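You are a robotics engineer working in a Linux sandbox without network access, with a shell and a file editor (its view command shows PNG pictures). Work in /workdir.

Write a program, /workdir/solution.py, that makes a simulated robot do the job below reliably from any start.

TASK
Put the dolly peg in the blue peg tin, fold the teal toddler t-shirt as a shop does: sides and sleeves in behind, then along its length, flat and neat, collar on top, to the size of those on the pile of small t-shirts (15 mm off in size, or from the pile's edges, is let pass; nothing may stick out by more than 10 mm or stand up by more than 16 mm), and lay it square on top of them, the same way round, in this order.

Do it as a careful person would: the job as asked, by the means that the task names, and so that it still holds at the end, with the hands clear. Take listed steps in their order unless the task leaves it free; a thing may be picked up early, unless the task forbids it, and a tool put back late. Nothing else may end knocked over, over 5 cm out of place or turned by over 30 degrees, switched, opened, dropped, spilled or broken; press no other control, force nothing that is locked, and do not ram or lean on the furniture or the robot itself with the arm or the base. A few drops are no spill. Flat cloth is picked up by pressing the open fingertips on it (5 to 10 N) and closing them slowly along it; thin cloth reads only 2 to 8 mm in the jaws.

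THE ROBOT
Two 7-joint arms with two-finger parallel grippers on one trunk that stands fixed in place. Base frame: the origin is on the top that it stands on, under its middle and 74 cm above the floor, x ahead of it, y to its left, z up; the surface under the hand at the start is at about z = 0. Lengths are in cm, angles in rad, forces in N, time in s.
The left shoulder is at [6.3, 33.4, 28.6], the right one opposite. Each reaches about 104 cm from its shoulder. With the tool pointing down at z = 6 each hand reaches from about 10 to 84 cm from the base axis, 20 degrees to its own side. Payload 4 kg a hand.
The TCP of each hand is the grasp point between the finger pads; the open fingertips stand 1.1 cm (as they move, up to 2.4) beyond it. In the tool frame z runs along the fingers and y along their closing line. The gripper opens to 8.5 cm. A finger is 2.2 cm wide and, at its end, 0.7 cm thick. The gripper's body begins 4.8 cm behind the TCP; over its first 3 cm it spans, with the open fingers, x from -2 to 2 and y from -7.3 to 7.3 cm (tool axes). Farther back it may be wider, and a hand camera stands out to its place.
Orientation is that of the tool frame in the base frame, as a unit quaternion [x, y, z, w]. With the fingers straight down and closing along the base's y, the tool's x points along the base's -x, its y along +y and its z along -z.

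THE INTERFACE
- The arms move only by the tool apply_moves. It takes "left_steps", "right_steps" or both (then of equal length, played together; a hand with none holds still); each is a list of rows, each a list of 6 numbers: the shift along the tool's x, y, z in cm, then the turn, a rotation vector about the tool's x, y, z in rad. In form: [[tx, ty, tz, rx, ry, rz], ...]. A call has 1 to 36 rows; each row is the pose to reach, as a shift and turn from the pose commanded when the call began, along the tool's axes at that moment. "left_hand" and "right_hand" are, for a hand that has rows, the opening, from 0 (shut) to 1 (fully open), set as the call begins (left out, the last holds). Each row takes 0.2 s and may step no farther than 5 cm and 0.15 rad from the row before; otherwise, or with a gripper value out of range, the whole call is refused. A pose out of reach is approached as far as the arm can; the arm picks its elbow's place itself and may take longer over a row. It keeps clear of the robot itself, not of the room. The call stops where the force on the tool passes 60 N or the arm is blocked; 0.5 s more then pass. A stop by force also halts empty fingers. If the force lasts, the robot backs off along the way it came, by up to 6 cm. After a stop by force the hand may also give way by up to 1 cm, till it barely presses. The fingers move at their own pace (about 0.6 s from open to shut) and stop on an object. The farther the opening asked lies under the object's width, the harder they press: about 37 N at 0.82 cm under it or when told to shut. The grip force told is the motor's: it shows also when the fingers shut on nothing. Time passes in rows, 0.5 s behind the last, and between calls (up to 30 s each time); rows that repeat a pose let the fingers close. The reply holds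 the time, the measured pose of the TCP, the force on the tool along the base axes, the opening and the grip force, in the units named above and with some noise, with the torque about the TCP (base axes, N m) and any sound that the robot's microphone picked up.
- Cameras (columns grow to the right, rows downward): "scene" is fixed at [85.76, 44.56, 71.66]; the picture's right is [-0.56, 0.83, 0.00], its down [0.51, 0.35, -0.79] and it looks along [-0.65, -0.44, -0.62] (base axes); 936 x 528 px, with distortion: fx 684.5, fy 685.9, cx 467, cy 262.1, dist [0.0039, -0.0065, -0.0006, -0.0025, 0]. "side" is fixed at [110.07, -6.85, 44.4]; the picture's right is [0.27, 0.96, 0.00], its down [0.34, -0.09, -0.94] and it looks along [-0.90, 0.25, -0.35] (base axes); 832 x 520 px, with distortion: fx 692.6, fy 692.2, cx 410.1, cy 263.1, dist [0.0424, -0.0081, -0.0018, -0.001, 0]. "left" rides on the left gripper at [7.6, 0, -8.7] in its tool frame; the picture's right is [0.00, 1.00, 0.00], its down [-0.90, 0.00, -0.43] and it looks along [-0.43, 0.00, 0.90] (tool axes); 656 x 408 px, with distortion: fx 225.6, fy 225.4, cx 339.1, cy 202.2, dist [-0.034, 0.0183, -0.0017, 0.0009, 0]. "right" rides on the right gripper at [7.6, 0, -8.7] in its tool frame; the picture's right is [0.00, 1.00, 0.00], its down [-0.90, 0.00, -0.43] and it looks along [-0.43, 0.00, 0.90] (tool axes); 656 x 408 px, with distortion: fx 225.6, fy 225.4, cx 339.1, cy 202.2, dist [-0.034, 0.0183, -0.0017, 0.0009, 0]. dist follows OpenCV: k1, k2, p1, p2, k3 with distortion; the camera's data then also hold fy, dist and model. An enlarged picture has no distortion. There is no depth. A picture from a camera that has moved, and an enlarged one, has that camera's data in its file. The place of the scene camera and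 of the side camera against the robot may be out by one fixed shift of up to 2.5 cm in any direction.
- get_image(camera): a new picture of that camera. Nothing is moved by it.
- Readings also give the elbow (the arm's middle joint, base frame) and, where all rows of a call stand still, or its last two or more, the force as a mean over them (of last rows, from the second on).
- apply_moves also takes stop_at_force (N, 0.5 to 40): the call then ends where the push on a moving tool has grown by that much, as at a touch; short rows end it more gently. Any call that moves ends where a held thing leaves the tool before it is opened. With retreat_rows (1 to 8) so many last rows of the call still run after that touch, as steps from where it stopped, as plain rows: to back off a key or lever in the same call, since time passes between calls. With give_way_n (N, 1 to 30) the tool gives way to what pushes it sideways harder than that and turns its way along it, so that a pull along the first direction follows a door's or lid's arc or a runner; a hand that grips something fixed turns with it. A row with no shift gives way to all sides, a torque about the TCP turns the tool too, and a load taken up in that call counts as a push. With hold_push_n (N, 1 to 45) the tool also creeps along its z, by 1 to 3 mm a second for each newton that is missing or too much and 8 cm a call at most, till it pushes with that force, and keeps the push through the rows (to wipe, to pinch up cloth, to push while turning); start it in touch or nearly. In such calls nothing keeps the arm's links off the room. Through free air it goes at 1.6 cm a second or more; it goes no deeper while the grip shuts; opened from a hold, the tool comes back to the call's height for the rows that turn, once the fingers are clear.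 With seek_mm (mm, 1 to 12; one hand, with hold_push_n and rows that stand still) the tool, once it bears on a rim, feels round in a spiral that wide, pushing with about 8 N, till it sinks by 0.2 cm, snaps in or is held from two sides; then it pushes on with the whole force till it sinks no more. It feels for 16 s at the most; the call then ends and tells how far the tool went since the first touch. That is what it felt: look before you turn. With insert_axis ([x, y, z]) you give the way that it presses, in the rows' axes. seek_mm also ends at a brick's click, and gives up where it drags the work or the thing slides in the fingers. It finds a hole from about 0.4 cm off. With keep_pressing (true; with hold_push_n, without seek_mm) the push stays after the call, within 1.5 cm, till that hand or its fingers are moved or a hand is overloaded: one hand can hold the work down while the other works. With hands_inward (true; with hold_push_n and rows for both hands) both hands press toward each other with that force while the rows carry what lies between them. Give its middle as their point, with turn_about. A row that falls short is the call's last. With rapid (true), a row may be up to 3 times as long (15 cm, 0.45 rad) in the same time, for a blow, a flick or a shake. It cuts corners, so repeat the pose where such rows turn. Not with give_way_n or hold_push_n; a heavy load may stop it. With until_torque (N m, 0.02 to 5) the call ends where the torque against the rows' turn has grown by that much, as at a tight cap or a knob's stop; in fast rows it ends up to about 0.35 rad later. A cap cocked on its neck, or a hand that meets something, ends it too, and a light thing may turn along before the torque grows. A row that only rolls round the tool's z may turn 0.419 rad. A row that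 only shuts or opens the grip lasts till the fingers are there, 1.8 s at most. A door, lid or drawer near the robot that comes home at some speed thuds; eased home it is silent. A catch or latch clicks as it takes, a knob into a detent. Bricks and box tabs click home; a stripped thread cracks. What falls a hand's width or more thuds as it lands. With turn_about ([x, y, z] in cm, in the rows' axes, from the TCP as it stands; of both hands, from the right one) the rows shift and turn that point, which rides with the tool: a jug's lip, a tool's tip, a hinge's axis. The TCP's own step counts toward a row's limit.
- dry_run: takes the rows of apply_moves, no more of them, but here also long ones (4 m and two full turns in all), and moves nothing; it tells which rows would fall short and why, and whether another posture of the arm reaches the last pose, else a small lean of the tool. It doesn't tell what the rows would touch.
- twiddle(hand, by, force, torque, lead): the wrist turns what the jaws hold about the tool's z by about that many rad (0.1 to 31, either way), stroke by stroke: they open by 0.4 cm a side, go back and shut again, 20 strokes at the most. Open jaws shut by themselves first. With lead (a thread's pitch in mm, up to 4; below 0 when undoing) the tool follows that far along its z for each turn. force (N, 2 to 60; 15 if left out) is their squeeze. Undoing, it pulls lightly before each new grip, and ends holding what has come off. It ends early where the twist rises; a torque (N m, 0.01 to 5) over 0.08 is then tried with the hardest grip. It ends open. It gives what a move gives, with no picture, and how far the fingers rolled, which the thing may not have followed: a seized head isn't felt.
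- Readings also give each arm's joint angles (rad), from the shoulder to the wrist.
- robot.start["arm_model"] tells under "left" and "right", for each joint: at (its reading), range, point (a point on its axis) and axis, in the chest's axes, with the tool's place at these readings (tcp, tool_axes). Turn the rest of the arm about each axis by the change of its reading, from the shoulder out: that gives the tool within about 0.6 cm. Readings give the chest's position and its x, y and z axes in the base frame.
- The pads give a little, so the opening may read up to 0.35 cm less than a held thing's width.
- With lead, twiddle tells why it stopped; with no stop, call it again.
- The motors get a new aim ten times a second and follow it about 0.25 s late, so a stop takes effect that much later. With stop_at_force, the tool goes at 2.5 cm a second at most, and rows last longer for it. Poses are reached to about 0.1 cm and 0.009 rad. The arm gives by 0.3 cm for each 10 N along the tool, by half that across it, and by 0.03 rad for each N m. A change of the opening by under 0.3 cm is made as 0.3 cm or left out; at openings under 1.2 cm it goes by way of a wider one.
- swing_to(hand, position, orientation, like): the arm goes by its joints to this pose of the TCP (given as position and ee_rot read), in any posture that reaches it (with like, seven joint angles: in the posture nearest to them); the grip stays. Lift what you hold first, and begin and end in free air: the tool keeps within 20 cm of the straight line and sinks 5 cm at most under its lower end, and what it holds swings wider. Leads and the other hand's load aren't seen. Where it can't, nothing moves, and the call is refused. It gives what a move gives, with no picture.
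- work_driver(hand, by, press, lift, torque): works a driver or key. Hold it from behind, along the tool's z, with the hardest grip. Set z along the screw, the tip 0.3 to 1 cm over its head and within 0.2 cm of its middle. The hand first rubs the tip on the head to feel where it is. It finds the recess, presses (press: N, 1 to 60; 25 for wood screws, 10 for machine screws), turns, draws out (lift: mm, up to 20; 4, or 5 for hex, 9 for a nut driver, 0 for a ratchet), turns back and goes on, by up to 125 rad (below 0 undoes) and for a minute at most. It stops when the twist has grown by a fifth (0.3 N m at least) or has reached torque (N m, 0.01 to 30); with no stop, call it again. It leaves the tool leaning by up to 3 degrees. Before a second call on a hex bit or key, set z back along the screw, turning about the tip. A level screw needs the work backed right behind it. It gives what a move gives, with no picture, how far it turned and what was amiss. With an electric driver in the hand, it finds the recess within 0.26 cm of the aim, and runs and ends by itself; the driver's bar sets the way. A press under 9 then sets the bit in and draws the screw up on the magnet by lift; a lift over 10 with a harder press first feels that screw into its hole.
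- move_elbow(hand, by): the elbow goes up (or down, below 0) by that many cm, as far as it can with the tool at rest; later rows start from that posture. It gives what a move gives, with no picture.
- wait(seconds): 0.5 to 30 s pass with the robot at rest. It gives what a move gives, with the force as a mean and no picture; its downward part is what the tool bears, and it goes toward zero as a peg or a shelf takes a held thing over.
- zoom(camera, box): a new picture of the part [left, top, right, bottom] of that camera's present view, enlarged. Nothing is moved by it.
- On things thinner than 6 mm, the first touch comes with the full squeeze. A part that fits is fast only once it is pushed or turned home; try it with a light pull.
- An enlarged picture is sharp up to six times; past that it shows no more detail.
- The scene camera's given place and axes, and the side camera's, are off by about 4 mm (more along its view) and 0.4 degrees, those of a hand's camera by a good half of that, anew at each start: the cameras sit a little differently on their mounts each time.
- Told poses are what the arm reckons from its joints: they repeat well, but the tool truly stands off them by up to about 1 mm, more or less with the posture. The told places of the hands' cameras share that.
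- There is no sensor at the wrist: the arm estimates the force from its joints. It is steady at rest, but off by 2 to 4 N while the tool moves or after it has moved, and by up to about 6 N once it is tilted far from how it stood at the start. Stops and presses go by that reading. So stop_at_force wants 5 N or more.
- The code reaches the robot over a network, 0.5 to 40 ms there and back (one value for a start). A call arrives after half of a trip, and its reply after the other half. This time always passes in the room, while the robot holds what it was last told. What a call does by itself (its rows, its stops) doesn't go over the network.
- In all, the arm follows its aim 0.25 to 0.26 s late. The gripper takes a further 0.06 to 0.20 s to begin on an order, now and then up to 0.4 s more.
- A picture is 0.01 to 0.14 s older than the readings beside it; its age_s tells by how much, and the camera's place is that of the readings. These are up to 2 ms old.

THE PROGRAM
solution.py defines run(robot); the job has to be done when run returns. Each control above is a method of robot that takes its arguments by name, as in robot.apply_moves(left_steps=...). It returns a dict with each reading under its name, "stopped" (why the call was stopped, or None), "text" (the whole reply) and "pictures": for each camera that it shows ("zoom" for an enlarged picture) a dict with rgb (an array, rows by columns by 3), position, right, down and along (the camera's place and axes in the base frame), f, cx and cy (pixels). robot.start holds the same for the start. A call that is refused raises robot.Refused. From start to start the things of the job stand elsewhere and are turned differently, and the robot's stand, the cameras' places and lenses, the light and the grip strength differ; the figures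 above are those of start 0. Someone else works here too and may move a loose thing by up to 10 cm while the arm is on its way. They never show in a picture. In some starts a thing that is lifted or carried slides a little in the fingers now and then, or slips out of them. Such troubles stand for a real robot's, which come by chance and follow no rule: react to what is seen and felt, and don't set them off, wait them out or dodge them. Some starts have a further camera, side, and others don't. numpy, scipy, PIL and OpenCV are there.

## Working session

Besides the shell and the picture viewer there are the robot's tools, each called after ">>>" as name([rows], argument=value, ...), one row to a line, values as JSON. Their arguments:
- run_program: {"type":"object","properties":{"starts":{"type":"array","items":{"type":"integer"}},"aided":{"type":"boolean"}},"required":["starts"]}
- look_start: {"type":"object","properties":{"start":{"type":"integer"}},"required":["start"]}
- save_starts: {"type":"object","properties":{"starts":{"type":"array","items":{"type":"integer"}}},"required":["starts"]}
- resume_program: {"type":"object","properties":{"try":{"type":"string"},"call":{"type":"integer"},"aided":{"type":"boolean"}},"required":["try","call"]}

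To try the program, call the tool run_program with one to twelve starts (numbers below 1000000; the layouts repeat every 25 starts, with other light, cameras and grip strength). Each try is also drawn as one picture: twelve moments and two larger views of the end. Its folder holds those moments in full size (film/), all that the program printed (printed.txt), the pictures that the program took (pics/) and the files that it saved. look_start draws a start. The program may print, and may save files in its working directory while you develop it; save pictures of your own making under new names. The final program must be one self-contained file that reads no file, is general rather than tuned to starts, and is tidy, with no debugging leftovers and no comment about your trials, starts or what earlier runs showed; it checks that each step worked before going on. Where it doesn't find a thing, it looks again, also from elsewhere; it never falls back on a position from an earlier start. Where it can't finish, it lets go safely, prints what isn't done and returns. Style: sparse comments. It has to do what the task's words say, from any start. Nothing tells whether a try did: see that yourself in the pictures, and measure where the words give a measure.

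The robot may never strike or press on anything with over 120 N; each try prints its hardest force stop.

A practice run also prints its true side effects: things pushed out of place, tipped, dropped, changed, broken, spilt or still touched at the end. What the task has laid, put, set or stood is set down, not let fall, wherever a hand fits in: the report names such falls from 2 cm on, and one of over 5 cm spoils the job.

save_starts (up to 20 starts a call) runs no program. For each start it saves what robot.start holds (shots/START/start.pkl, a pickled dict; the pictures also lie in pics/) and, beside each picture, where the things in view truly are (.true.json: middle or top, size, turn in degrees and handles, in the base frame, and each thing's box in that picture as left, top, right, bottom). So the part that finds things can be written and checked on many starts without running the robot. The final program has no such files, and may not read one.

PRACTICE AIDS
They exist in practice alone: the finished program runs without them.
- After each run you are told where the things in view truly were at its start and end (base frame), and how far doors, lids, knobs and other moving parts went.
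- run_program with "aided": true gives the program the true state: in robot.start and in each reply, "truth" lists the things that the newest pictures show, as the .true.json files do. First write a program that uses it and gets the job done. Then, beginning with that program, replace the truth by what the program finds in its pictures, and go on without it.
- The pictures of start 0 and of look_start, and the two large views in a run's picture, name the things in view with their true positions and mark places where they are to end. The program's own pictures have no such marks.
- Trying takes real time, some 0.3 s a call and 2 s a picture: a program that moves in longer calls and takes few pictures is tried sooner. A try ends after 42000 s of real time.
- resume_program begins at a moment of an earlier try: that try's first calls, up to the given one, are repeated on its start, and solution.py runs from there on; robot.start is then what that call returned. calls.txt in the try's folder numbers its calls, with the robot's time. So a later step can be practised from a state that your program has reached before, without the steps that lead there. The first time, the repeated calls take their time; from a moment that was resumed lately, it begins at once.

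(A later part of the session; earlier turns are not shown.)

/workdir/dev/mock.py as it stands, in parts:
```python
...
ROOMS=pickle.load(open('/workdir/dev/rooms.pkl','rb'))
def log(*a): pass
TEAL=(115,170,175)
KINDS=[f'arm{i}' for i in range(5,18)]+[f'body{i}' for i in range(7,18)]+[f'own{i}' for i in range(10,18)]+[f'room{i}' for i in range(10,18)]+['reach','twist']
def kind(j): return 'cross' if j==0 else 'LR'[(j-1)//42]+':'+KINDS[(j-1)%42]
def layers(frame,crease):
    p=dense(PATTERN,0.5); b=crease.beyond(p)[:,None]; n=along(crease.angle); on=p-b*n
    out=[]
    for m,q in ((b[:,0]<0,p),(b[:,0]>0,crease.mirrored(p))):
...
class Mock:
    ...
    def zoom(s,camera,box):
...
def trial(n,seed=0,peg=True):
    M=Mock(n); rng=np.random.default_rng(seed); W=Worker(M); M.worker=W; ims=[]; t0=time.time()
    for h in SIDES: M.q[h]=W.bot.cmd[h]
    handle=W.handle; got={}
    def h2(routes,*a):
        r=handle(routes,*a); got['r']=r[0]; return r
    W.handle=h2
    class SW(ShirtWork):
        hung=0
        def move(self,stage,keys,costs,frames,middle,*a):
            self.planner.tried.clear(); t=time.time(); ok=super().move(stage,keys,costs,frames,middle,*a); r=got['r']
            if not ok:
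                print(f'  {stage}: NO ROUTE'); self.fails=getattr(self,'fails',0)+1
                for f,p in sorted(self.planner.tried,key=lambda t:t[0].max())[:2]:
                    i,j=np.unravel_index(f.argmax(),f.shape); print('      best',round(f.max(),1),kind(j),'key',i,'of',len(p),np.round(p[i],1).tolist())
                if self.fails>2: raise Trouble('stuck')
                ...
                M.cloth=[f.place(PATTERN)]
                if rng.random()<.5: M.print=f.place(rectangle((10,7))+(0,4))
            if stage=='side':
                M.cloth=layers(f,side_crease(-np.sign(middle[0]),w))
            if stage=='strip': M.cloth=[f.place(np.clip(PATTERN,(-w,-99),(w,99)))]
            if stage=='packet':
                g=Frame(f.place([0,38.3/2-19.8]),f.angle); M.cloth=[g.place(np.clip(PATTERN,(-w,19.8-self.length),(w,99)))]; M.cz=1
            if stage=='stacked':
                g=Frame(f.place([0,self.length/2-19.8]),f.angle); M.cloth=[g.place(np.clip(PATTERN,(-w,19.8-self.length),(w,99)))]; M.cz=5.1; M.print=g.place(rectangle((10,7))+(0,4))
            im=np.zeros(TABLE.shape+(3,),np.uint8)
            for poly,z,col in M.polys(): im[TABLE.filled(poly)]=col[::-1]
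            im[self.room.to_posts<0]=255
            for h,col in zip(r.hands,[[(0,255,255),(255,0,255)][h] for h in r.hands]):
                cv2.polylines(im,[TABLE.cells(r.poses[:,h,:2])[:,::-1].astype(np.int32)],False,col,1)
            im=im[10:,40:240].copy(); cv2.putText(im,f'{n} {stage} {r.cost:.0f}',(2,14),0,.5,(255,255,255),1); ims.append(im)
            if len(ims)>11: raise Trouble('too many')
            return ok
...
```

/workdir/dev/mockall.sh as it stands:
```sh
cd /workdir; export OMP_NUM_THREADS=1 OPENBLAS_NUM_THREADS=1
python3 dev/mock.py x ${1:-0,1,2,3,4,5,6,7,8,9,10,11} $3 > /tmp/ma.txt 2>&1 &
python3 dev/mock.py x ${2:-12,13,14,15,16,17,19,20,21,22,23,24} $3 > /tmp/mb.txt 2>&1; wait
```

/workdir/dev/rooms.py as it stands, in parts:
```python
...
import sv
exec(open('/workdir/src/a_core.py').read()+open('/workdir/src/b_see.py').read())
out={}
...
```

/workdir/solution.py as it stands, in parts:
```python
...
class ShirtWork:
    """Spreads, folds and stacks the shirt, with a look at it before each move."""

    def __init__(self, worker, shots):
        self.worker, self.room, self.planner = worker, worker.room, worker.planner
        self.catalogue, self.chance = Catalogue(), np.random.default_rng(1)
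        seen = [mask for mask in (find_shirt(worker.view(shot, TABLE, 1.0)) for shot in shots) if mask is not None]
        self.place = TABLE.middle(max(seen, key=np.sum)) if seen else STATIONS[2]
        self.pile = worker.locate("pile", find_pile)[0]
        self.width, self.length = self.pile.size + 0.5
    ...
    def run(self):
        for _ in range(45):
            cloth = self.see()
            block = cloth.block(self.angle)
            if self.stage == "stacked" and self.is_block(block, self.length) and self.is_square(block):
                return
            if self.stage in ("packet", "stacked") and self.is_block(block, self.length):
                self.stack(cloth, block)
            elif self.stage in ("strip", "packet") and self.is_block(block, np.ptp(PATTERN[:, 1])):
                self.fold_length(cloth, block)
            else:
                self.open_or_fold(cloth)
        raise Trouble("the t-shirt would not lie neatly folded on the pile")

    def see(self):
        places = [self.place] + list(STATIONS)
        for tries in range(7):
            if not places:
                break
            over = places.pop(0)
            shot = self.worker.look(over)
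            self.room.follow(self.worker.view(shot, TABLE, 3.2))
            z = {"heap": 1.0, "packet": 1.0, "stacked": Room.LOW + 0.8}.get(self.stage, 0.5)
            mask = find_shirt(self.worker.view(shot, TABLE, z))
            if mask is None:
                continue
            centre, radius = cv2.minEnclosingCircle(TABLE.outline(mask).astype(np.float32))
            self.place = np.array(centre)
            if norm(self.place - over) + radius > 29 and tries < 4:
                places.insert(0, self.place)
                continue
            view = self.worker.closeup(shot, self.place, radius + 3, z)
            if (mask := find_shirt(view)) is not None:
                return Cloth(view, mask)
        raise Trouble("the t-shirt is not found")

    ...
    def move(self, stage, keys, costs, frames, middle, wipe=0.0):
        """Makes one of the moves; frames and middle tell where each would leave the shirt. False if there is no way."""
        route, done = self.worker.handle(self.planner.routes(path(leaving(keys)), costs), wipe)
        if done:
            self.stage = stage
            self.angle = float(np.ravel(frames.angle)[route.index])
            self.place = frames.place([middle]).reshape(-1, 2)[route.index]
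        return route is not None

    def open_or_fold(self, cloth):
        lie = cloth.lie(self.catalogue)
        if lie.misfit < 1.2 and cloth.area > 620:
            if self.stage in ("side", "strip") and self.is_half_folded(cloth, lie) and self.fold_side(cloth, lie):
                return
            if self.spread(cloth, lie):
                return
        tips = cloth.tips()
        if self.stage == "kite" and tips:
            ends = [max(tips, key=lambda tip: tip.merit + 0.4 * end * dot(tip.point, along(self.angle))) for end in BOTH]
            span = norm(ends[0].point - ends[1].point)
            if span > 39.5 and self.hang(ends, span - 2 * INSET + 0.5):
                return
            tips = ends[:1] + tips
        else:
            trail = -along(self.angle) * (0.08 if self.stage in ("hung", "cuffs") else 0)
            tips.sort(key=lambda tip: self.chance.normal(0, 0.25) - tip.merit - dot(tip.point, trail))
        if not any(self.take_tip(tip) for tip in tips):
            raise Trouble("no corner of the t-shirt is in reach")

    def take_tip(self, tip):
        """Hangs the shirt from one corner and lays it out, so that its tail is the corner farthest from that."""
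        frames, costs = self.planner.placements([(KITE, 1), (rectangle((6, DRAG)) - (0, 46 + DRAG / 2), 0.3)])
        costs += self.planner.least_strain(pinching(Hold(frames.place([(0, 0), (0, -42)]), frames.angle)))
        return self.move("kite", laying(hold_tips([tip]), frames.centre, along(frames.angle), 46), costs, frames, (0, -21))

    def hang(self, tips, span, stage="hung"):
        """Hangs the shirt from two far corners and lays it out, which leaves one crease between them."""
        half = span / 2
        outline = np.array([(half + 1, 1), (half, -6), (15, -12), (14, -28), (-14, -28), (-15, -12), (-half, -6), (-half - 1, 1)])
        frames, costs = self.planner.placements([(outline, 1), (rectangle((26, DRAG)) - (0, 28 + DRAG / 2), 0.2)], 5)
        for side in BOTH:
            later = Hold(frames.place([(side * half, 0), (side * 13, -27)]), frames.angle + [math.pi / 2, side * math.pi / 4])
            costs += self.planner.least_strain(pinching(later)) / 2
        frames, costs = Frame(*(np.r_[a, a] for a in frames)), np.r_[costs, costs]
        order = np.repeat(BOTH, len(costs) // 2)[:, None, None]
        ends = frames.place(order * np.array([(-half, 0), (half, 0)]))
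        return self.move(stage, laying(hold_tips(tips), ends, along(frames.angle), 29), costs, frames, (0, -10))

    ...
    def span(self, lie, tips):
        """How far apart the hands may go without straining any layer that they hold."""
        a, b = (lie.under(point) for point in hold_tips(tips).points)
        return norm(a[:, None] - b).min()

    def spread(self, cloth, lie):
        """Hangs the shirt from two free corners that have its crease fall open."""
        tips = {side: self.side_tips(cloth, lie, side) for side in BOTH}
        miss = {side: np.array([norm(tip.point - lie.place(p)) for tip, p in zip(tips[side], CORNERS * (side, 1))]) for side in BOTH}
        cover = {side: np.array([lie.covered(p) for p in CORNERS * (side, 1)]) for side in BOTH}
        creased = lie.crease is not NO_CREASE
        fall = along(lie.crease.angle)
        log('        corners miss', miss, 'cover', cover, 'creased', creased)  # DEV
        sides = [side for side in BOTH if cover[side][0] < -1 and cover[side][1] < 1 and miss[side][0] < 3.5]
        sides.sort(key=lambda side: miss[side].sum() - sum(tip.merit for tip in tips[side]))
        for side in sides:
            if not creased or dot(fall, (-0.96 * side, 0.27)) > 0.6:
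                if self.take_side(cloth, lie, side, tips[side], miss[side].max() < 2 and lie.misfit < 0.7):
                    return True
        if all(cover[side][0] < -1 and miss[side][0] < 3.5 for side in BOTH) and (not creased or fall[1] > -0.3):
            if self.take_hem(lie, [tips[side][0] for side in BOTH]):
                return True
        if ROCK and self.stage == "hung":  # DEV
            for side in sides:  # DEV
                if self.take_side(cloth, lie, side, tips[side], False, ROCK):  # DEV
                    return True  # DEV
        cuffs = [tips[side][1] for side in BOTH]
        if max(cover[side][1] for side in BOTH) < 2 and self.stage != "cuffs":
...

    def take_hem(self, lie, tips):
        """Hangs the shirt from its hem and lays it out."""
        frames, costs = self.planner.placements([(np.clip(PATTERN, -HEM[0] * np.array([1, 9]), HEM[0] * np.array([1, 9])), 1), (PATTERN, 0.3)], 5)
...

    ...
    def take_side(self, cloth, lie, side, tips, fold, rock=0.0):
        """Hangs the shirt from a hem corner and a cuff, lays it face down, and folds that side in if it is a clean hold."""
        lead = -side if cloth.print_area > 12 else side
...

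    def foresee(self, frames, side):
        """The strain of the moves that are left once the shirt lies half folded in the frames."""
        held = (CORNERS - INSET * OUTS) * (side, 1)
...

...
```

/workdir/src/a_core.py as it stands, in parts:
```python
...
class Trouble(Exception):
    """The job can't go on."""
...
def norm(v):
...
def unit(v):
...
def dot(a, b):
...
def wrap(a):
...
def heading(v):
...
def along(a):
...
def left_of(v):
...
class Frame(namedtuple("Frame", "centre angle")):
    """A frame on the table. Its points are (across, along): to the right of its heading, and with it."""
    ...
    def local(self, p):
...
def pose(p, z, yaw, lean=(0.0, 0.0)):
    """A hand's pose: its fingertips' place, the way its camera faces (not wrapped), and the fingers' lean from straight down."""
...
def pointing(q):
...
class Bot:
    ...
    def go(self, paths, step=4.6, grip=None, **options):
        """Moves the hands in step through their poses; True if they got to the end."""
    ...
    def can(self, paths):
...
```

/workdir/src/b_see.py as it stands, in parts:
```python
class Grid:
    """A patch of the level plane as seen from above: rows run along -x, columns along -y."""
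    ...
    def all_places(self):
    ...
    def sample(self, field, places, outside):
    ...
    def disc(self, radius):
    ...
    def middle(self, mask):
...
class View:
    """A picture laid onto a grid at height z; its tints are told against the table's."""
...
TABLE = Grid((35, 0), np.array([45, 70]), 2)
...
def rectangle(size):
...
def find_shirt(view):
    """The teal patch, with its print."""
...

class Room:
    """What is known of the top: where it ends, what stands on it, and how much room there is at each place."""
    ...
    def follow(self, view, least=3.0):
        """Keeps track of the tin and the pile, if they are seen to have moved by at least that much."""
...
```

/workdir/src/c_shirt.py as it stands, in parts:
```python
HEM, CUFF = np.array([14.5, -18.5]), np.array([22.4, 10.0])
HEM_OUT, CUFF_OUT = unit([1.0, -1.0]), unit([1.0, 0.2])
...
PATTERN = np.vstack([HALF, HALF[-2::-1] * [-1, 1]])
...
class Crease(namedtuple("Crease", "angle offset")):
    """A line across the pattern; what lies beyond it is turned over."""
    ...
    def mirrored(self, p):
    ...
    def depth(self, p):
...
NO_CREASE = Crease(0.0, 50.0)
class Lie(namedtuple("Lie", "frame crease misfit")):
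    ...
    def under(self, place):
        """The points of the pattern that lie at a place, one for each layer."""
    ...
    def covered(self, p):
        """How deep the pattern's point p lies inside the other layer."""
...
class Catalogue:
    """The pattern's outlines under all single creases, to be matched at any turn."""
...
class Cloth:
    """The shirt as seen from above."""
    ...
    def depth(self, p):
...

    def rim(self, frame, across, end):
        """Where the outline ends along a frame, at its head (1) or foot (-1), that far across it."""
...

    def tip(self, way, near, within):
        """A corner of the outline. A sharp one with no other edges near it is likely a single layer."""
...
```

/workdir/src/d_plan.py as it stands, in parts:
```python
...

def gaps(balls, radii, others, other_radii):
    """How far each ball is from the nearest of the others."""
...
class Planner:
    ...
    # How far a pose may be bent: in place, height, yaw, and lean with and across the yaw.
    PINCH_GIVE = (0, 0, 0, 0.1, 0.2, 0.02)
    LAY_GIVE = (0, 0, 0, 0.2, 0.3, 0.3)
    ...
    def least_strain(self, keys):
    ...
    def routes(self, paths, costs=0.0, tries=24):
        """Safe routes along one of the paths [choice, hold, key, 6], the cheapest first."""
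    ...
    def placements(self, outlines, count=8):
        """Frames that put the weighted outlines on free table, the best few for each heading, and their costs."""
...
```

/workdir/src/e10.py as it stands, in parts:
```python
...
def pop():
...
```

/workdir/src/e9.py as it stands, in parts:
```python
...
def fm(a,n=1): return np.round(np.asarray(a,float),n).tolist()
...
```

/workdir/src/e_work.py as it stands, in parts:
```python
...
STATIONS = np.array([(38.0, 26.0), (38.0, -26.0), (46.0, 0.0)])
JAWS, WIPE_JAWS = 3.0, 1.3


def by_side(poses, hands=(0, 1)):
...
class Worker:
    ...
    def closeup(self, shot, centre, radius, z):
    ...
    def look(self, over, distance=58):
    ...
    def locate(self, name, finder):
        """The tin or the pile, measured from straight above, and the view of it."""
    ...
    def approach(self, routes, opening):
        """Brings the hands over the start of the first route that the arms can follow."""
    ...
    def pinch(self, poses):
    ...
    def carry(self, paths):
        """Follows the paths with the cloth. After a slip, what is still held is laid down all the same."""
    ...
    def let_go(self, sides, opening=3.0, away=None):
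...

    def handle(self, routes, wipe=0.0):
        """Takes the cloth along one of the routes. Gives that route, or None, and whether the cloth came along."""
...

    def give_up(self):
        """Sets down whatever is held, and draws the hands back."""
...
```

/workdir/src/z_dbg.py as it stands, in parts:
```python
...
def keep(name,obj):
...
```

View /workdir/v/t.jpg

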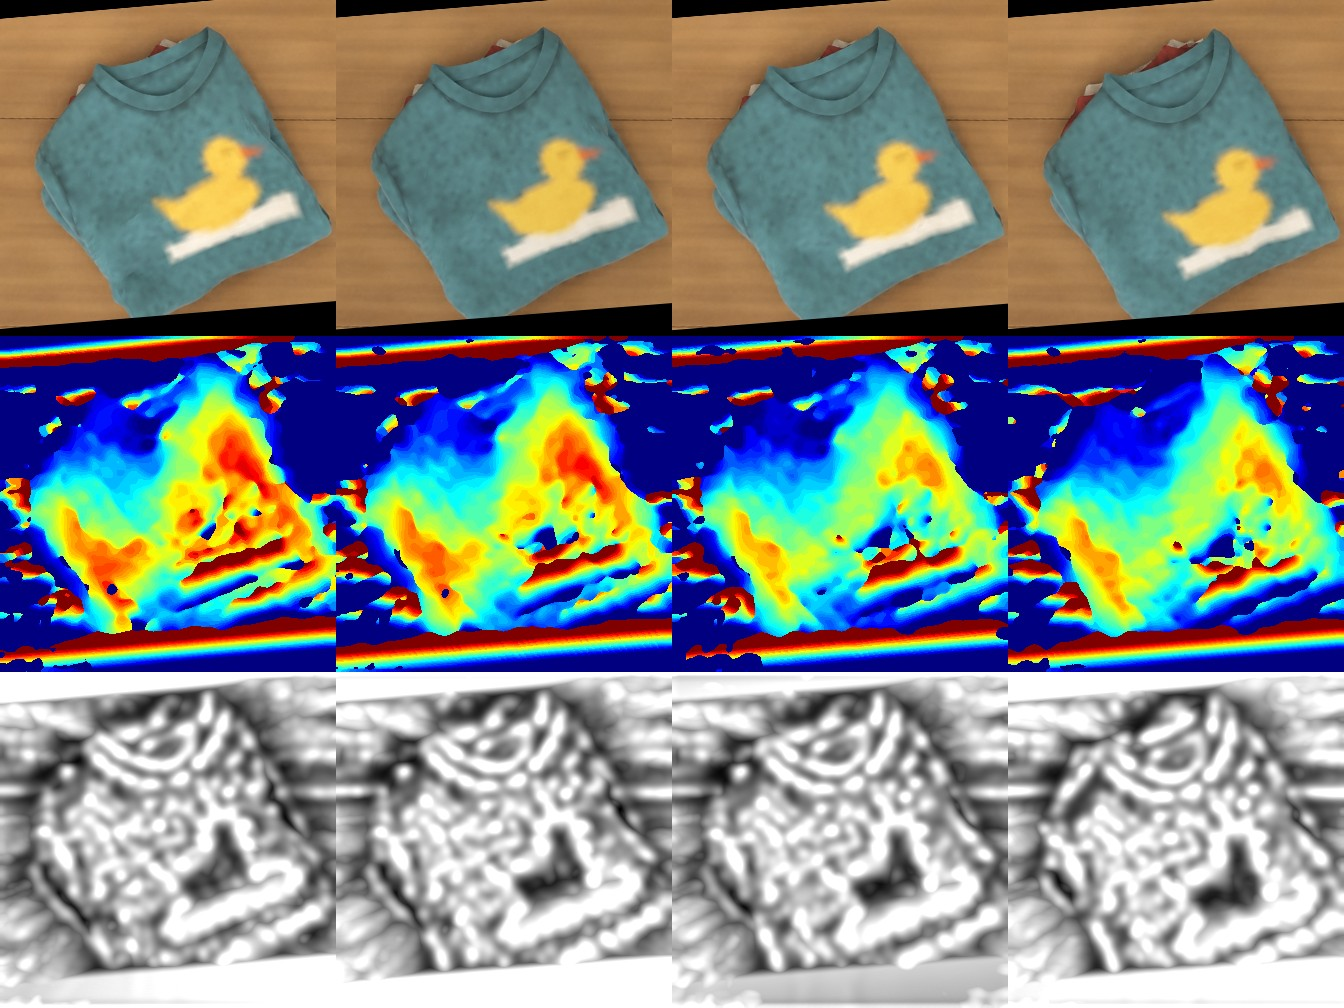

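View /workdir/v/s.jpg

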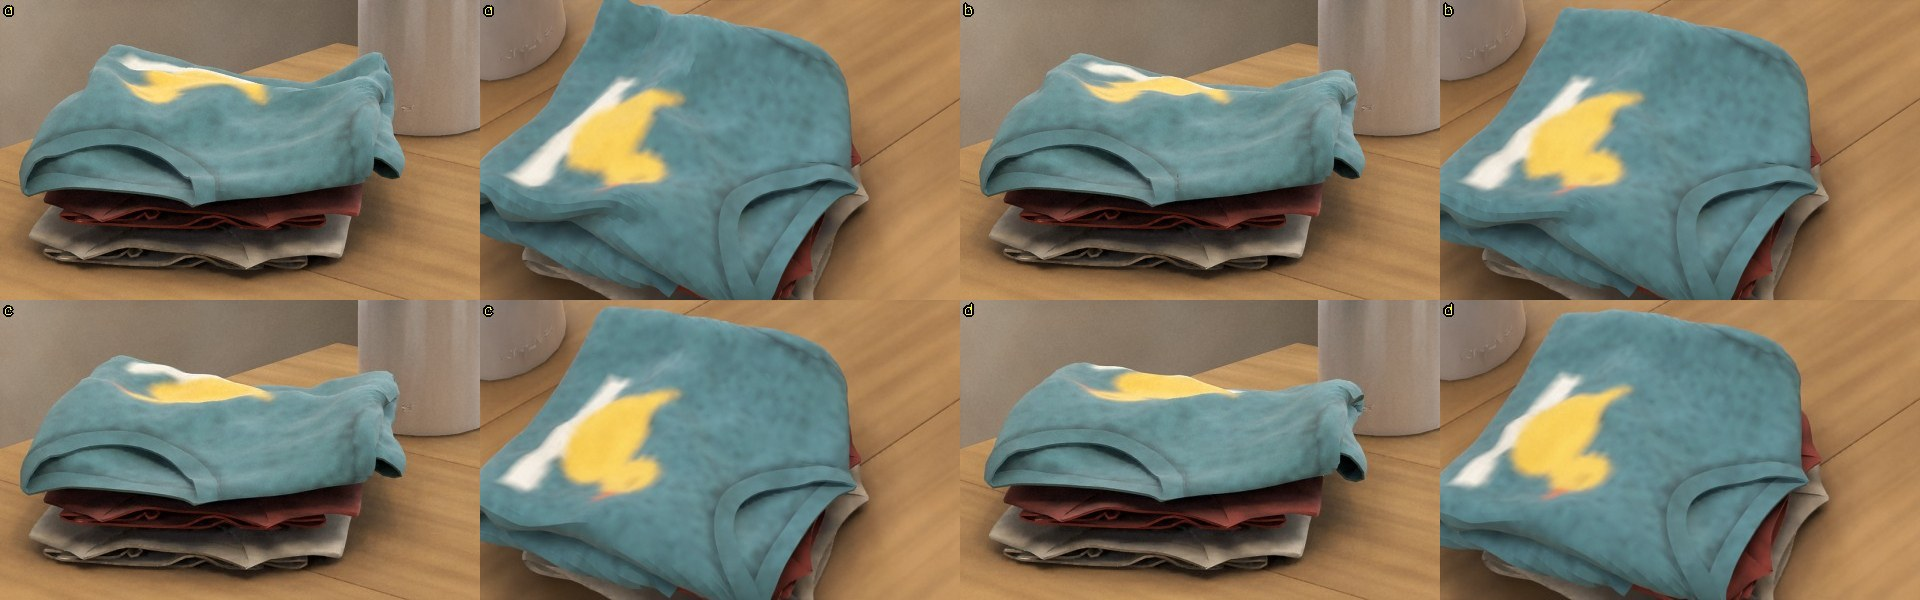

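```bash
cd /workdir; mkdir -p old1 && cp src/* old1/; python3 - <<'E'
import re
def sub(f,a,b,n=1):
    s=open(f).read(); assert s.count(a)>=1,(f,a); open(f,'w').write(s.replace(a,b) if n==0 else s.replace(a,b,n))
f='src/c_shirt.py'
s=open(f).read()
i=s.index('    def rim(self'); j=s.index('    def tip(self')
s=s[:i]+'''    def rim(self, near, inward):
        """Where the cloth begins, going inward past a place."""
        line = near + np.linspace(-3, 4, 71)[:, None] * inward
        inside = self.depth(line) > 0
        return line[inside.argmax()] if inside.any() else near

'''+s[j:]
open(f,'w').write(s)

f='src/b_see.py'
sub(f,'class Room:','''def relief(pictures, grid, levels):
    """The height at which the weave matches best between the pictures, at each place; nan where that is unclear."""
    def weave(picture, z):
        light = np.log(View(picture, grid, z, (0, 0, 1)).rgb[..., 1] + 2)
        fine = cv2.GaussianBlur(light, (0, 0), 0.8) - cv2.GaussianBlur(light, (0, 0), 0.33 * grid.scale)
        return fine / np.sqrt(cv2.GaussianBlur(fine ** 2, (0, 0), 0.3 * grid.scale) + 1e-5)

    match = np.array([np.mean([cv2.GaussianBlur(a * b, (0, 0), 0.5 * grid.scale)
                               for a, b in itertools.combinations([weave(p, z) for p in pictures], 2)], 0) for z in levels])
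    heights = levels[match.argmax(0)]
    smooth = np.abs(heights - ndimage.median_filter(heights, int(1.5 * grid.scale))) < 0.4
    return np.where(smooth & (match.max(0) > 0.3), heights, np.nan)


class Room:''')

f='src/d_plan.py'
s=open(f).read()
i=s.index('def gaps(')
s='''

Hold = namedtuple("Hold", "points yaws lean floor", defaults=((0.0, 0.0), 0.0))
Route = namedtuple("Route", "poses hands index cost")
PRESS_Z, DRAG, ARCH = 0.05, 5.0, 0.55
LAY_PITCH, FOLD_PITCH = 0.4, 0.7


def path(keys):
    """Keys of poses [..., hold, 6] as paths [..., hold, key, 6]."""
    return np.stack(np.broadcast_arrays(*keys), -2)


def pinching(hold):
    return [pose(hold.points - np.multiply(hold.lean, z), hold.floor + z, hold.yaws, hold.lean) for z in (8, PRESS_Z)]


def leaving(keys):
    """The keys, and one more that draws the fingers out along themselves."""
    back = -7 * pointing(keys[-1])
    return keys + [keys[-1] + pose(back, back[..., 2], 0)]


def lifting(hold, starts, way, depth, floor=0.0):
    """Keys that lift the cloth till it hangs free and bring the held points over the starts."""
    middles = [p.mean(-2, keepdims=True) for p in (hold.points, starts)]
    before, after = hold.points - middles[0], starts - middles[1]
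    if starts.shape[-2] == 2:
        turn = wrap(heading(after) - heading(before))[..., :1]
    else:
        turn = wrap(heading(way) - hold.yaws)
    keys, top = pinching(hold), depth + 7 + np.maximum(floor, hold.floor)
    for t, spread, z in ((0, 0.3, 0.4 * top), (0, 1, top - 3), (0.25, 1, top), (0.5, 1, top), (0.75, 1, top), (1, 1, depth + 2 + floor)):
        reach = norm(before) + (norm(after) - norm(before)) * spread
        place = middles[0] + (middles[1] - middles[0]) * t + along(heading(before) + turn * t) * reach[..., None]
        keys.append(pose(place, z, hold.yaws + turn * t))
    return keys


def laying(hold, ends, way, depth, end_z=0.6, pitch=0.0):
    """Keys that lift the cloth and lay it down along way, drawing it straight, with the fingers trailing by pitch."""
    keys = lifting(hold, ends - way * (depth + DRAG + 2), way, depth)
    yaws, lean = keys[-1][..., 3], -way * pitch
    low = pose(ends - way * 4, end_z + 2.4, yaws, lean)
    return keys + [keys[-1] + (low - keys[-1]) * t for t in (1 / 3, 2 / 3, 1)] + [pose(ends, end_z, yaws, lean)]


def folding(keys, ends, end_z):
    """The keys, and more that take the held points over in an arch to the ends."""
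    start = keys[-1]
    shift = ends - start[..., :2]
    end = pose(ends, end_z, start[..., 3], -unit(shift) * FOLD_PITCH)
    rise = pose((0, 0), 0.8 + ARCH * norm(shift) / 2, 0)
    return keys + [start + (end - start) * (1 - math.cos(a)) / 2 + rise * math.sin(a) for a in np.arange(1, 7) * math.pi / 6]


def stacking(hold, ends, way, depth, floor):
    """Keys that lift a packet by one end and lay it down along way on a floor."""
    keys = lifting(hold, ends - way * (depth + DRAG), way, depth, floor - 3)
    end, bulge = pose(ends, floor + 1.5, keys[-1][..., 3]), pose(way * 2, 2, 0)
    return keys + [keys[-1] + (end - keys[-1]) * t + bulge * math.sin(t * math.pi) for t in (0.25, 0.5, 0.75, 1)]


'''+s[i:]
s=s.replace('PINCH_GIVE = (0, 0, 0, 0.1, 0.2, 0.02)','PINCH_GIVE = (0, 0, 0, 0.1, 0.2, 0.15)')
open(f,'w').write(s)

f='src/e_work.py'
s=open(f).read()
s=s.replace('JAWS, WIPE_JAWS = 3.0, 1.3\n','JAWS, PAT_JAWS = 3.0, 4.0\n')
i=s.index('    def handle('); j=s.index('    def give_up')
s=s[:i]+'''    def handle(self, routes, opening):
        """Takes the cloth along one of the routes. Gives that route, or None, and whether the cloth came along."""
        route = self.approach(routes, opening)
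        if not route:
            return None, False
        paths = by_side(route.poses, route.hands)
        done = self.pinch({s: p[1] for s, p in paths.items()}) and self.carry({s: p[2:-1] for s, p in paths.items()})
        self.let_go(paths, away=done and {s: p[-1] for s, p in paths.items()})
        return route, done

    def pat(self, places, way, floor):
        """Presses the cloth down at each place with two fingertips that are spread along way."""
        keys = [pose([p], floor + z, heading(left_of(way))) for p in places for z in (5.5, 0, 5.5)]
        route = self.approach(self.planner.routes(path(keys), tries=6), PAT_JAWS)
        if route:
            (side, poses), = by_side(route.poses, route.hands).items()
            poses[1::3, 2] += 1.5 * norm(poses[1::3, 4:]) - 0.2
            if not self.bot.go({side: np.repeat(poses, np.tile([1, 2, 1], len(places)), 0)[1:]}, step=3):
                self.let_go([side])
        return route is not None

    def heights(self, centre, radius, levels):
        """A height map from three pictures taken a little apart."""
        side, picture = self.look(centre, 46)
        pictures, home = [self.bot.zoom(side, picture, centre, radius + 3)], self.bot.cmd[side]
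        for turn in (-1.0, 1.0):
            back = along(self.bot.arm[side].inward(centre) + turn) * 8
            if not any(self.bot.can({side: [q]}) and self.bot.go({side: [q]}) for q in (home + pose(k * back, 0, 0) for k in (1, -1))):
                raise Trouble("the height of the t-shirt cannot be measured")
            pictures.append(self.bot.zoom(side, self.bot.picture(side), centre, radius + 3))
        grid = Grid(centre, radius, 10)
        return grid, relief(pictures, grid, levels)

'''+s[j:]
open(f,'w').write(s)
E
cat > src/g_fold.py <<'E'


CORNERS, OUTS = np.array([HEM, CUFF]), np.array([HEM_OUT, CUFF_OUT])
SIDE_RIMS, SIDE_IN = np.array([(14.45, -16.7), (21.45, 8.5)]), unit(left_of(CUFF - HEM))
KITE = np.array([(2, 1), (9, -22), (9, -36), (3, -46), (-3, -46), (-9, -36), (-9, -22), (-2, 1)])
BOTH, LENGTH = np.array([-1, 1]), np.ptp(PATTERN[:, 1])
TIP_INSET, EDGE_INSET, EDGE_LEAN, GRIP_X = 1.4, 0.6, 0.3, 6.8
PACKET_INSET, PACKET_JAWS = 1.8, 5.0
# How far the cloth comes to lie beyond the fingers, and how much the packet grows on its way.
SIDE_LEAD, HEM_LEAD, PACKET_LEAD, GROWTH = 2.0, 3.6, 3.8, np.array([0.9, 1.0])
SLACK, THICKNESS, PRESS_STRIP = 1.3, 3.0, True


def hold_tips(tips):
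    return Hold(np.array([tip.point - TIP_INSET * tip.out for tip in tips]), np.array([heading(tip.out) for tip in tips]))


def hold_rim(points, inward, inset=None, lean=None):
    """The hold with the jaws across the cloth's rim."""
    inset, lean = (EDGE_INSET, EDGE_LEAN) if inset is None else (inset, lean)
    return Hold(points + inset * inward, heading(left_of(inward)), lean * inward)


def hold_corners(cloth, tips):
    """The hold at the ends of the rim that runs between two corners."""
    a, b = (tip.point for tip in tips)
    inward = unit(left_of(b - a))
    inward *= np.sign(dot(inward, cloth.middle - a))
    return hold_rim(np.array([cloth.rim(p + 1.8 * unit(q - p), inward) for p, q in ((a, b), (b, a))]), inward)


def hold_side(frames, side):
    return hold_rim(frames.place(SIDE_RIMS * (side, 1)), frames.way([SIDE_IN * (side, 1)]))


def side_crease(side, offset):
    return Crease(math.pi * (side < 0), offset)


def both_ways(frames, costs, half, y):
    """The placements twice over, with the ends of a level hold in either order."""
    frames, costs = Frame(*(np.r_[a, a] for a in frames)), np.r_[costs, costs]
    order = np.repeat(BOTH, len(costs) // 2)[:, None, None]
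    return frames, costs, frames.place(order * np.array([(-half, 0), (half, 0)]) + (0, y))


class ShirtWork:
    """Spreads, folds and stacks the shirt, with a look at it before each move."""

    def __init__(self, worker, shots):
        self.worker, self.room, self.planner = worker, worker.room, worker.planner
        self.catalogue, self.chance = Catalogue(), np.random.default_rng(1)
        seen = [mask for mask in (find_shirt(worker.view(shot, TABLE, 1.0)) for shot in shots) if mask is not None]
        self.place = TABLE.middle(max(seen, key=np.sum)) if seen else STATIONS[2]
        self.pile = worker.locate("pile", find_pile)[0]
        self.size = self.pile.size + 0.5
        self.width, self.length = self.size - GROWTH
        self.stage, self.angle = "heap", 0.0

    def run(self):
        for _ in range(90):
            cloth = self.see()
            block = cloth.block(self.angle)
            if self.stage == "stacked" and self.fits(block, self.size) and self.is_square(block):
                if self.press_flat() and self.is_square(self.see().block(self.angle)):
                    return
                self.stage = "heap"
            elif self.stage in ("packet", "stacked") and self.fits(block, self.size - GROWTH / 2):
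                self.stack(cloth, block)
            elif self.stage in ("strip", "packet") and self.fits(block, (self.width, LENGTH)):
                self.fold_length(cloth, block)
            else:
                self.open_or_fold(cloth)
        raise Trouble("the t-shirt would not lie neatly folded on the pile")

    def see(self):
        places = [self.place] + list(STATIONS)
        for tries in range(7):
            if not places:
                break
            over = places.pop(0)
            shot = self.worker.look(over)
            self.room.follow(self.worker.view(shot, TABLE, 3.2))
            z = {"heap": 1.0, "packet": 1.2, "stacked": Room.LOW + 1.0}.get(self.stage, 0.5)
            mask = find_shirt(self.worker.view(shot, TABLE, z))
            if mask is None:
                continue
            centre, radius = cv2.minEnclosingCircle(TABLE.outline(mask).astype(np.float32))
            self.place = np.array(centre)
            if norm(self.place - over) + radius > 29 and tries < 4:
                places.insert(0, self.place)
                continue
            view = self.worker.closeup(shot, self.place, radius + 3, z)
            if (mask := find_shirt(view)) is not None:
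                return Cloth(view, mask)
        raise Trouble("the t-shirt is not found")

    def fits(self, block, size):
        return max(np.abs(block.size - size).max(), block.ragged) < SLACK

    def is_square(self, block):
        corners = self.pile.frame.local(block.frame.place(rectangle(block.size)))
        return np.abs(corners - rectangle(self.size)).max() < SLACK

    def move(self, stage, keys, costs, frames, middle, opening=JAWS):
        """Makes one of the moves; frames and middle tell where each would leave the shirt. False if there is no way."""
        route, done = self.worker.handle(self.planner.routes(path(leaving(keys)), costs), opening)
        if done:
            self.stage = stage
            self.angle = float(np.ravel(frames.angle)[route.index])
            self.place = frames.place([middle]).reshape(-1, 2)[route.index]
        return route is not None

    def open_or_fold(self, cloth):
        lie = cloth.lie(self.catalogue)
        if lie.misfit < 1.2 and cloth.area > 620:
            if self.stage in ("side", "strip") and self.is_half_folded(cloth, lie) and self.fold_side(cloth, lie):
                return
            if self.spread(cloth, lie):
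                return
        tips = cloth.tips()
        if self.stage == "kite" and tips:
            ends = [max(tips, key=lambda tip: tip.merit + 0.4 * end * dot(tip.point, along(self.angle))) for end in BOTH]
            span = norm(ends[0].point - ends[1].point)
            if span > 39.5 and self.hang(ends, span - 2 * TIP_INSET + 0.5):
                return
            tips = ends[:1] + tips
        else:
            trail = -along(self.angle) * (0.08 if self.stage in ("hung", "cuffs") else 0)
            tips.sort(key=lambda tip: self.chance.normal(0, 0.25) - tip.merit - dot(tip.point, trail))
        if not any(self.take_tip(tip) for tip in tips):
            raise Trouble("no corner of the t-shirt is in reach")

    def floor(self, hold):
        """The hold, raised where it is on the pile."""
        inside = (self.pile.size / 2 - np.abs(self.pile.frame.local(hold.points))).min(-1)
        return hold._replace(floor=np.where(inside > -1, Room.LOW - 0.2, 0))

    def take_tip(self, tip):
        """Hangs the shirt from one corner and lays it out, so that its tail is the corner farthest from that."""
        frames, costs = self.planner.placements([(KITE, 1), (rectangle((6, DRAG)) - (0, 46 + DRAG / 2), 0.3)])
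        costs += self.planner.least_strain(pinching(Hold(frames.place([(0, 0), (0, -42)]), frames.angle)))
        return self.move("kite", laying(self.floor(hold_tips([tip])), frames.centre, along(frames.angle), 46), costs, frames, (0, -21))

    def hang(self, tips, span, stage="hung"):
        """Hangs the shirt from two far corners and lays it out, which leaves one crease between them."""
        half = span / 2
        outline = np.array([(half + 1, 1), (half, -6), (15, -12), (14, -28), (-14, -28), (-15, -12), (-half, -6), (-half - 1, 1)])
        frames, costs = self.planner.placements([(outline, 1), (rectangle((26, DRAG)) - (0, 28 + DRAG / 2), 0.2)], 5)
        if stage == "cuffs":
            later = [hold_rim(frames.place([(-12.7, -28), (12.7, -28)]), along(frames.angle))]
        else:
            later = [Hold(frames.place([(k * half, 0), (k * 13, -27)]), frames.angle + [math.pi / 2, k * math.pi / 4]) for k in BOTH]
        costs += np.mean([self.planner.least_strain(pinching(hold)) for hold in later], 0)
        frames, costs, ends = both_ways(frames, costs, half, 0)
        return self.move(stage, laying(self.floor(hold_tips(tips)), ends, along(frames.angle), 29), costs, frames, (0, -10))

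    def side_tips(self, cloth, lie, side):
        places = lie.place(CORNERS * (side, 1))
        outs = unit(places - lie.place((CORNERS - 2 * OUTS) * (side, 1)))
        return [cloth.tip(out, place, 4) for out, place in zip(outs, places)]

    def span(self, lie, hold):
        """How far apart the hands may go without straining any layer that they hold."""
        a, b = (lie.under(point) for point in hold.points)
        return norm(a[:, None] - b).min()

    def spread(self, cloth, lie):
        """Hangs the shirt from two free corners that have its crease fall open."""
        tips = {side: self.side_tips(cloth, lie, side) for side in BOTH}
        miss = {side: norm([tip.point for tip in tips[side]] - lie.place(CORNERS * (side, 1))) for side in BOTH}
        cover = {side: np.array([lie.covered(p) for p in CORNERS * (side, 1)]) for side in BOTH}
        creased, fall = lie.crease is not NO_CREASE, along(lie.crease.angle)
        log('        corners miss', fm(list(miss.values())), 'cover', fm(list(cover.values())), 'creased', creased)  # DEV
        free = [side for side in BOTH if cover[side][0] < -1 and miss[side][0] < 3.5]
        for side in sorted(free, key=lambda side: miss[side].sum() - sum(tip.merit for tip in tips[side])):
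            if cover[side][1] < 1 and (not creased or dot(fall, SIDE_IN * (side, 1)) > 0.6):
                if self.take_side(cloth, lie, side, tips[side], miss[side].max() < 2 and lie.misfit < 0.7):
                    return True
        if len(free) == 2 and (not creased or fall[1] > -0.3):
            if self.take_hem(lie, hold_corners(cloth, [tips[side][0] for side in BOTH])):
                return True
        cuffs = [tips[side][1] for side in BOTH]
        if max(cover[side][1] for side in BOTH) < 2 and self.stage != "cuffs":
            return self.hang(cuffs, self.span(lie, hold_tips(cuffs)), "cuffs")
        return False

    def take_hem(self, lie, hold):
        """Hangs the shirt from its hem and lays it out."""
        body = np.clip(PATTERN, (-HEM[0], -99), (HEM[0], 99))
        frames, costs = self.planner.placements([(body, 1), (PATTERN, 0.3)], 5)
        costs += np.mean([self.planner.least_strain(pinching(hold_side(frames, side))) for side in BOTH], 0)
        frames, costs, ends = both_ways(frames, costs, self.span(lie, hold) / 2, HEM[1] + 1.5)
        keys = laying(self.floor(hold), ends, -along(frames.angle), 39, 0.6 + LAY_PITCH, LAY_PITCH)
        return self.move("open", keys, costs, frames, (0, 0))

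    def take_side(self, cloth, lie, side, tips, fold):
        """Hangs the shirt from a hem corner and a cuff, lays it face down, and folds that side in if it is a clean hold."""
        lead = -side if cloth.print_area > 12 else side
        hold = self.floor(hold_corners(cloth, tips))
        body = np.clip(PATTERN, (-HEM[0], -99), (self.width / 2, 99))
        spare = [np.maximum(PATTERN, (self.width / 2, -99)), np.array([(-14, 3), (-23, 4), (-27, 11), (-14, 15)])]
        frames, costs = self.planner.placements([(body * (lead, 1), 1)] + [(o * (lead, 1), 0.15) for o in spare], 6)
        held = (SIDE_RIMS + EDGE_INSET * SIDE_IN) * (lead, 1)
        way = -frames.way([SIDE_IN * (lead, 1)])
        if not fold:
            held[1] = held[0] + unit(held[1] - held[0]) * self.span(lie, hold)
            keys = laying(hold, frames.place(held), way, 42, 0.6 + LAY_PITCH, LAY_PITCH)
            return self.move("open", keys, costs + self.planner.least_strain(pinching(hold_side(frames, -lead))), frames, (0, 0))
        starts = frames.place(held)
        keys = laying(hold, starts, way, 42, np.where(TABLE.sample(self.room.to_low, starts, 99) < 4, Room.LOW + 0.7, 1.0))
        ends = side_crease(lead, self.width / 2 + FIRST_LEAD / 2).mirrored(held)
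        return self.move("side", folding(keys, frames.place(ends), 1.4), costs + self.foresee(frames, -lead), frames, (-4 * lead, 0))

    def foresee(self, frames, side):
        """The strain of the moves that are left once the shirt lies half folded in the frames."""
        hem, waist = (frames.place([(-GRIP_X, y), (GRIP_X, y)]) for y in (HEM[1], 0))
        moves = [self.side_fold(hold_side(frames, side), frames, side_crease(side, self.width / 2))[1::3],
                 self.length_fold(hem, frames, PATTERN[:, 1].max())[1::3], self.onto_pile(waist, frames, True)[1::2]]
        return sum(self.planner.least_strain(keys) for keys in moves)

    def is_half_folded(self, cloth, lie):
        return (lie.misfit < 0.5 and cloth.print_area < 8 and abs(math.sin(lie.crease.angle)) < 0.08
                and abs(lie.crease.offset - self.width / 2) < 1.6)

    def side_fold(self, hold, frame, crease):
        ends = crease._replace(offset=crease.offset + SIDE_LEAD / 2).mirrored(frame.local(hold.points))
        return folding(pinching(hold), frame.place(ends), 1.4)

    def fold_side(self, cloth, lie):
        hold = self.floor(hold_corners(cloth, self.side_tips(cloth, lie, -int(np.sign(math.cos(lie.crease.angle))))))
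        crease = Crease(lie.crease.angle + math.pi, self.width - lie.crease.offset)
        return self.move("strip", self.side_fold(hold, lie.frame, crease), 0.0, lie.frame, (0, 0))

    def length_fold(self, rims, frame, top):
        hold = hold_rim(rims, along(frame.angle))
        ends = Crease(math.pi / 2, top - self.length - HEM_LEAD / 2).mirrored(frame.local(hold.points))
        return folding(pinching(hold), frame.place(ends), 2.0)

    def foot(self, cloth, block):
        """Two points on the rim at the block's foot."""
        places = block.frame.place([(side * GRIP_X, -block.size[1] / 2) for side in BOTH])
        return np.array([cloth.rim(place, along(block.frame.angle)) for place in places])

    def fold_length(self, cloth, block):
        """Presses the side creases and folds the hem up to the shoulders."""
        frame = block.frame
        if PRESS_STRIP:
            for side in BOTH:
                places = frame.place([(side * (block.size[0] / 2 - 1.5), y) for y in (-14, -5, 4, 12)])
                self.worker.pat(places, along(frame.angle), 0.0)
            cloth = self.see()
            block = cloth.block(frame.angle)
            frame = block.frame
        keys = self.length_fold(self.foot(cloth, block), frame, block.size[1] / 2)
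        if not self.move("packet", keys, 0.0, frame, (0, self.length / 2)):
            self.stage = "heap"

    def onto_pile(self, rims, frame, turn_over):
        hold = self.floor(hold_rim(rims, along(frame.angle), PACKET_INSET, 0.0))
        ends = self.pile.frame.place([(side * GRIP_X, PACKET_LEAD - self.size[1] / 2) for side in (-BOTH if turn_over else BOTH)])
        return stacking(hold, ends, -along(self.pile.frame.angle), 19, Room.LOW)

    def stack(self, cloth, block):
        """Takes the packet by its fold, so that both halves are held, and lays it collar up on the pile."""
        if self.stage == "packet":
            self.pile = self.worker.locate("pile", find_pile)[0]
        keys = self.onto_pile(self.foot(cloth, block), block.frame, cloth.print_area < 20)
        if not self.move("stacked", keys, 0.0, self.pile.frame, (0, 0), PACKET_JAWS):
            self.stage = "heap"

    def press_flat(self):
        """Pats the packet wherever it stands up; True once it is low enough."""
        frame, bounds = self.pile.frame, self.pile.size / 2 - (1.5, 3.5)
        for rounds_left in range(3, -1, -1):
            grid, heights = self.worker.heights(frame.centre, 14, Room.LOW + np.arange(-1.5, 7, 0.1))
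            places = frame.local(grid.all_places())
            over = np.where((np.abs(places) < self.size / 2 - 0.7).all(-1), np.nan_to_num(heights) - Room.LOW + 0.2, 0)
            over = ndimage.grey_opening(over, footprint=grid.disc(0.4))
            log('        thickness', fm(over.max()), 'median', fm(np.median(over[over > 0])))  # DEV
            keep(f'relief{rounds_left}', (grid.corner, heights, over))  # DEV
            if over.max() < THICKNESS - 0.4 or not rounds_left:
                break
            spots = []
            while over.max() > THICKNESS - 0.9 and len(spots) < 8:
                spot = places[np.unravel_index(over.argmax(), over.shape)]
                over[(np.abs(places - spot) < (2.0, 3.5)).all(-1)] = 0
                spots.append(np.clip(spot, -bounds, bounds))
            self.worker.pat(frame.place(sorted(spots, key=heading)), along(frame.angle), Room.LOW - 0.2)
        return over.max() < THICKNESS


FIRST_LEAD = 2.5
E
python3 - <<'E'
f='/workdir/dev/mock.py'
s=open(f).read()
s=s.replace("def log(*a): pass","def log(*a): pass\ndef fm(a,n=1): return 0\ndef keep(*a): pass\ndef relief(p,grid,levels):\n    h=np.full(grid.shape,6.0); M=relief.M; M.nrel=getattr(M,'nrel',0)+1\n    if M.nrel==1: h[np.abs(M.pile.local(grid.all_places())[...,0])>6]=7.5\n    return h")
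s=s.replace("M=Mock(n); rng=","M=Mock(n); relief.M=M; rng=")
s=s.replace("    W.handle=h2\n","    W.handle=h2; pat=W.pat\n    def p2(*a):\n        ok=pat(*a)\n        if not ok: print('  pat: NO ROUTE')\n        return ok\n    W.pat=p2\n")
s=s.replace("g=Frame(f.place([0,self.length/2-19.8]),f.angle); M.cloth=[g.place(np.clip(PATTERN,(-w,19.8-self.length),(w,99)))]; M.cz=5.1","w,L=self.size*(.5,1); g=Frame(f.place([0,L/2-19.8]),f.angle); M.cloth=[g.place(np.clip(PATTERN,(-w,19.8-L),(w,99)))]; M.cz=5.3")
open(f,'w').write(s)
E
time sh dev/mockall.sh 0,1,2,3,4,5,6,7,8,9,10,11 12,13,14,15,16,17,19,20,21,22,23,24 nopeg; cat /tmp/ma.txt /tmp/mb.txt | grep -vE "^  [a-z]+ +cost" | cut -c1-220
```

```text
Still running in the background as job /tmp/bash_jobs.1000/02d2a81ba6bf (pid 7805).
```

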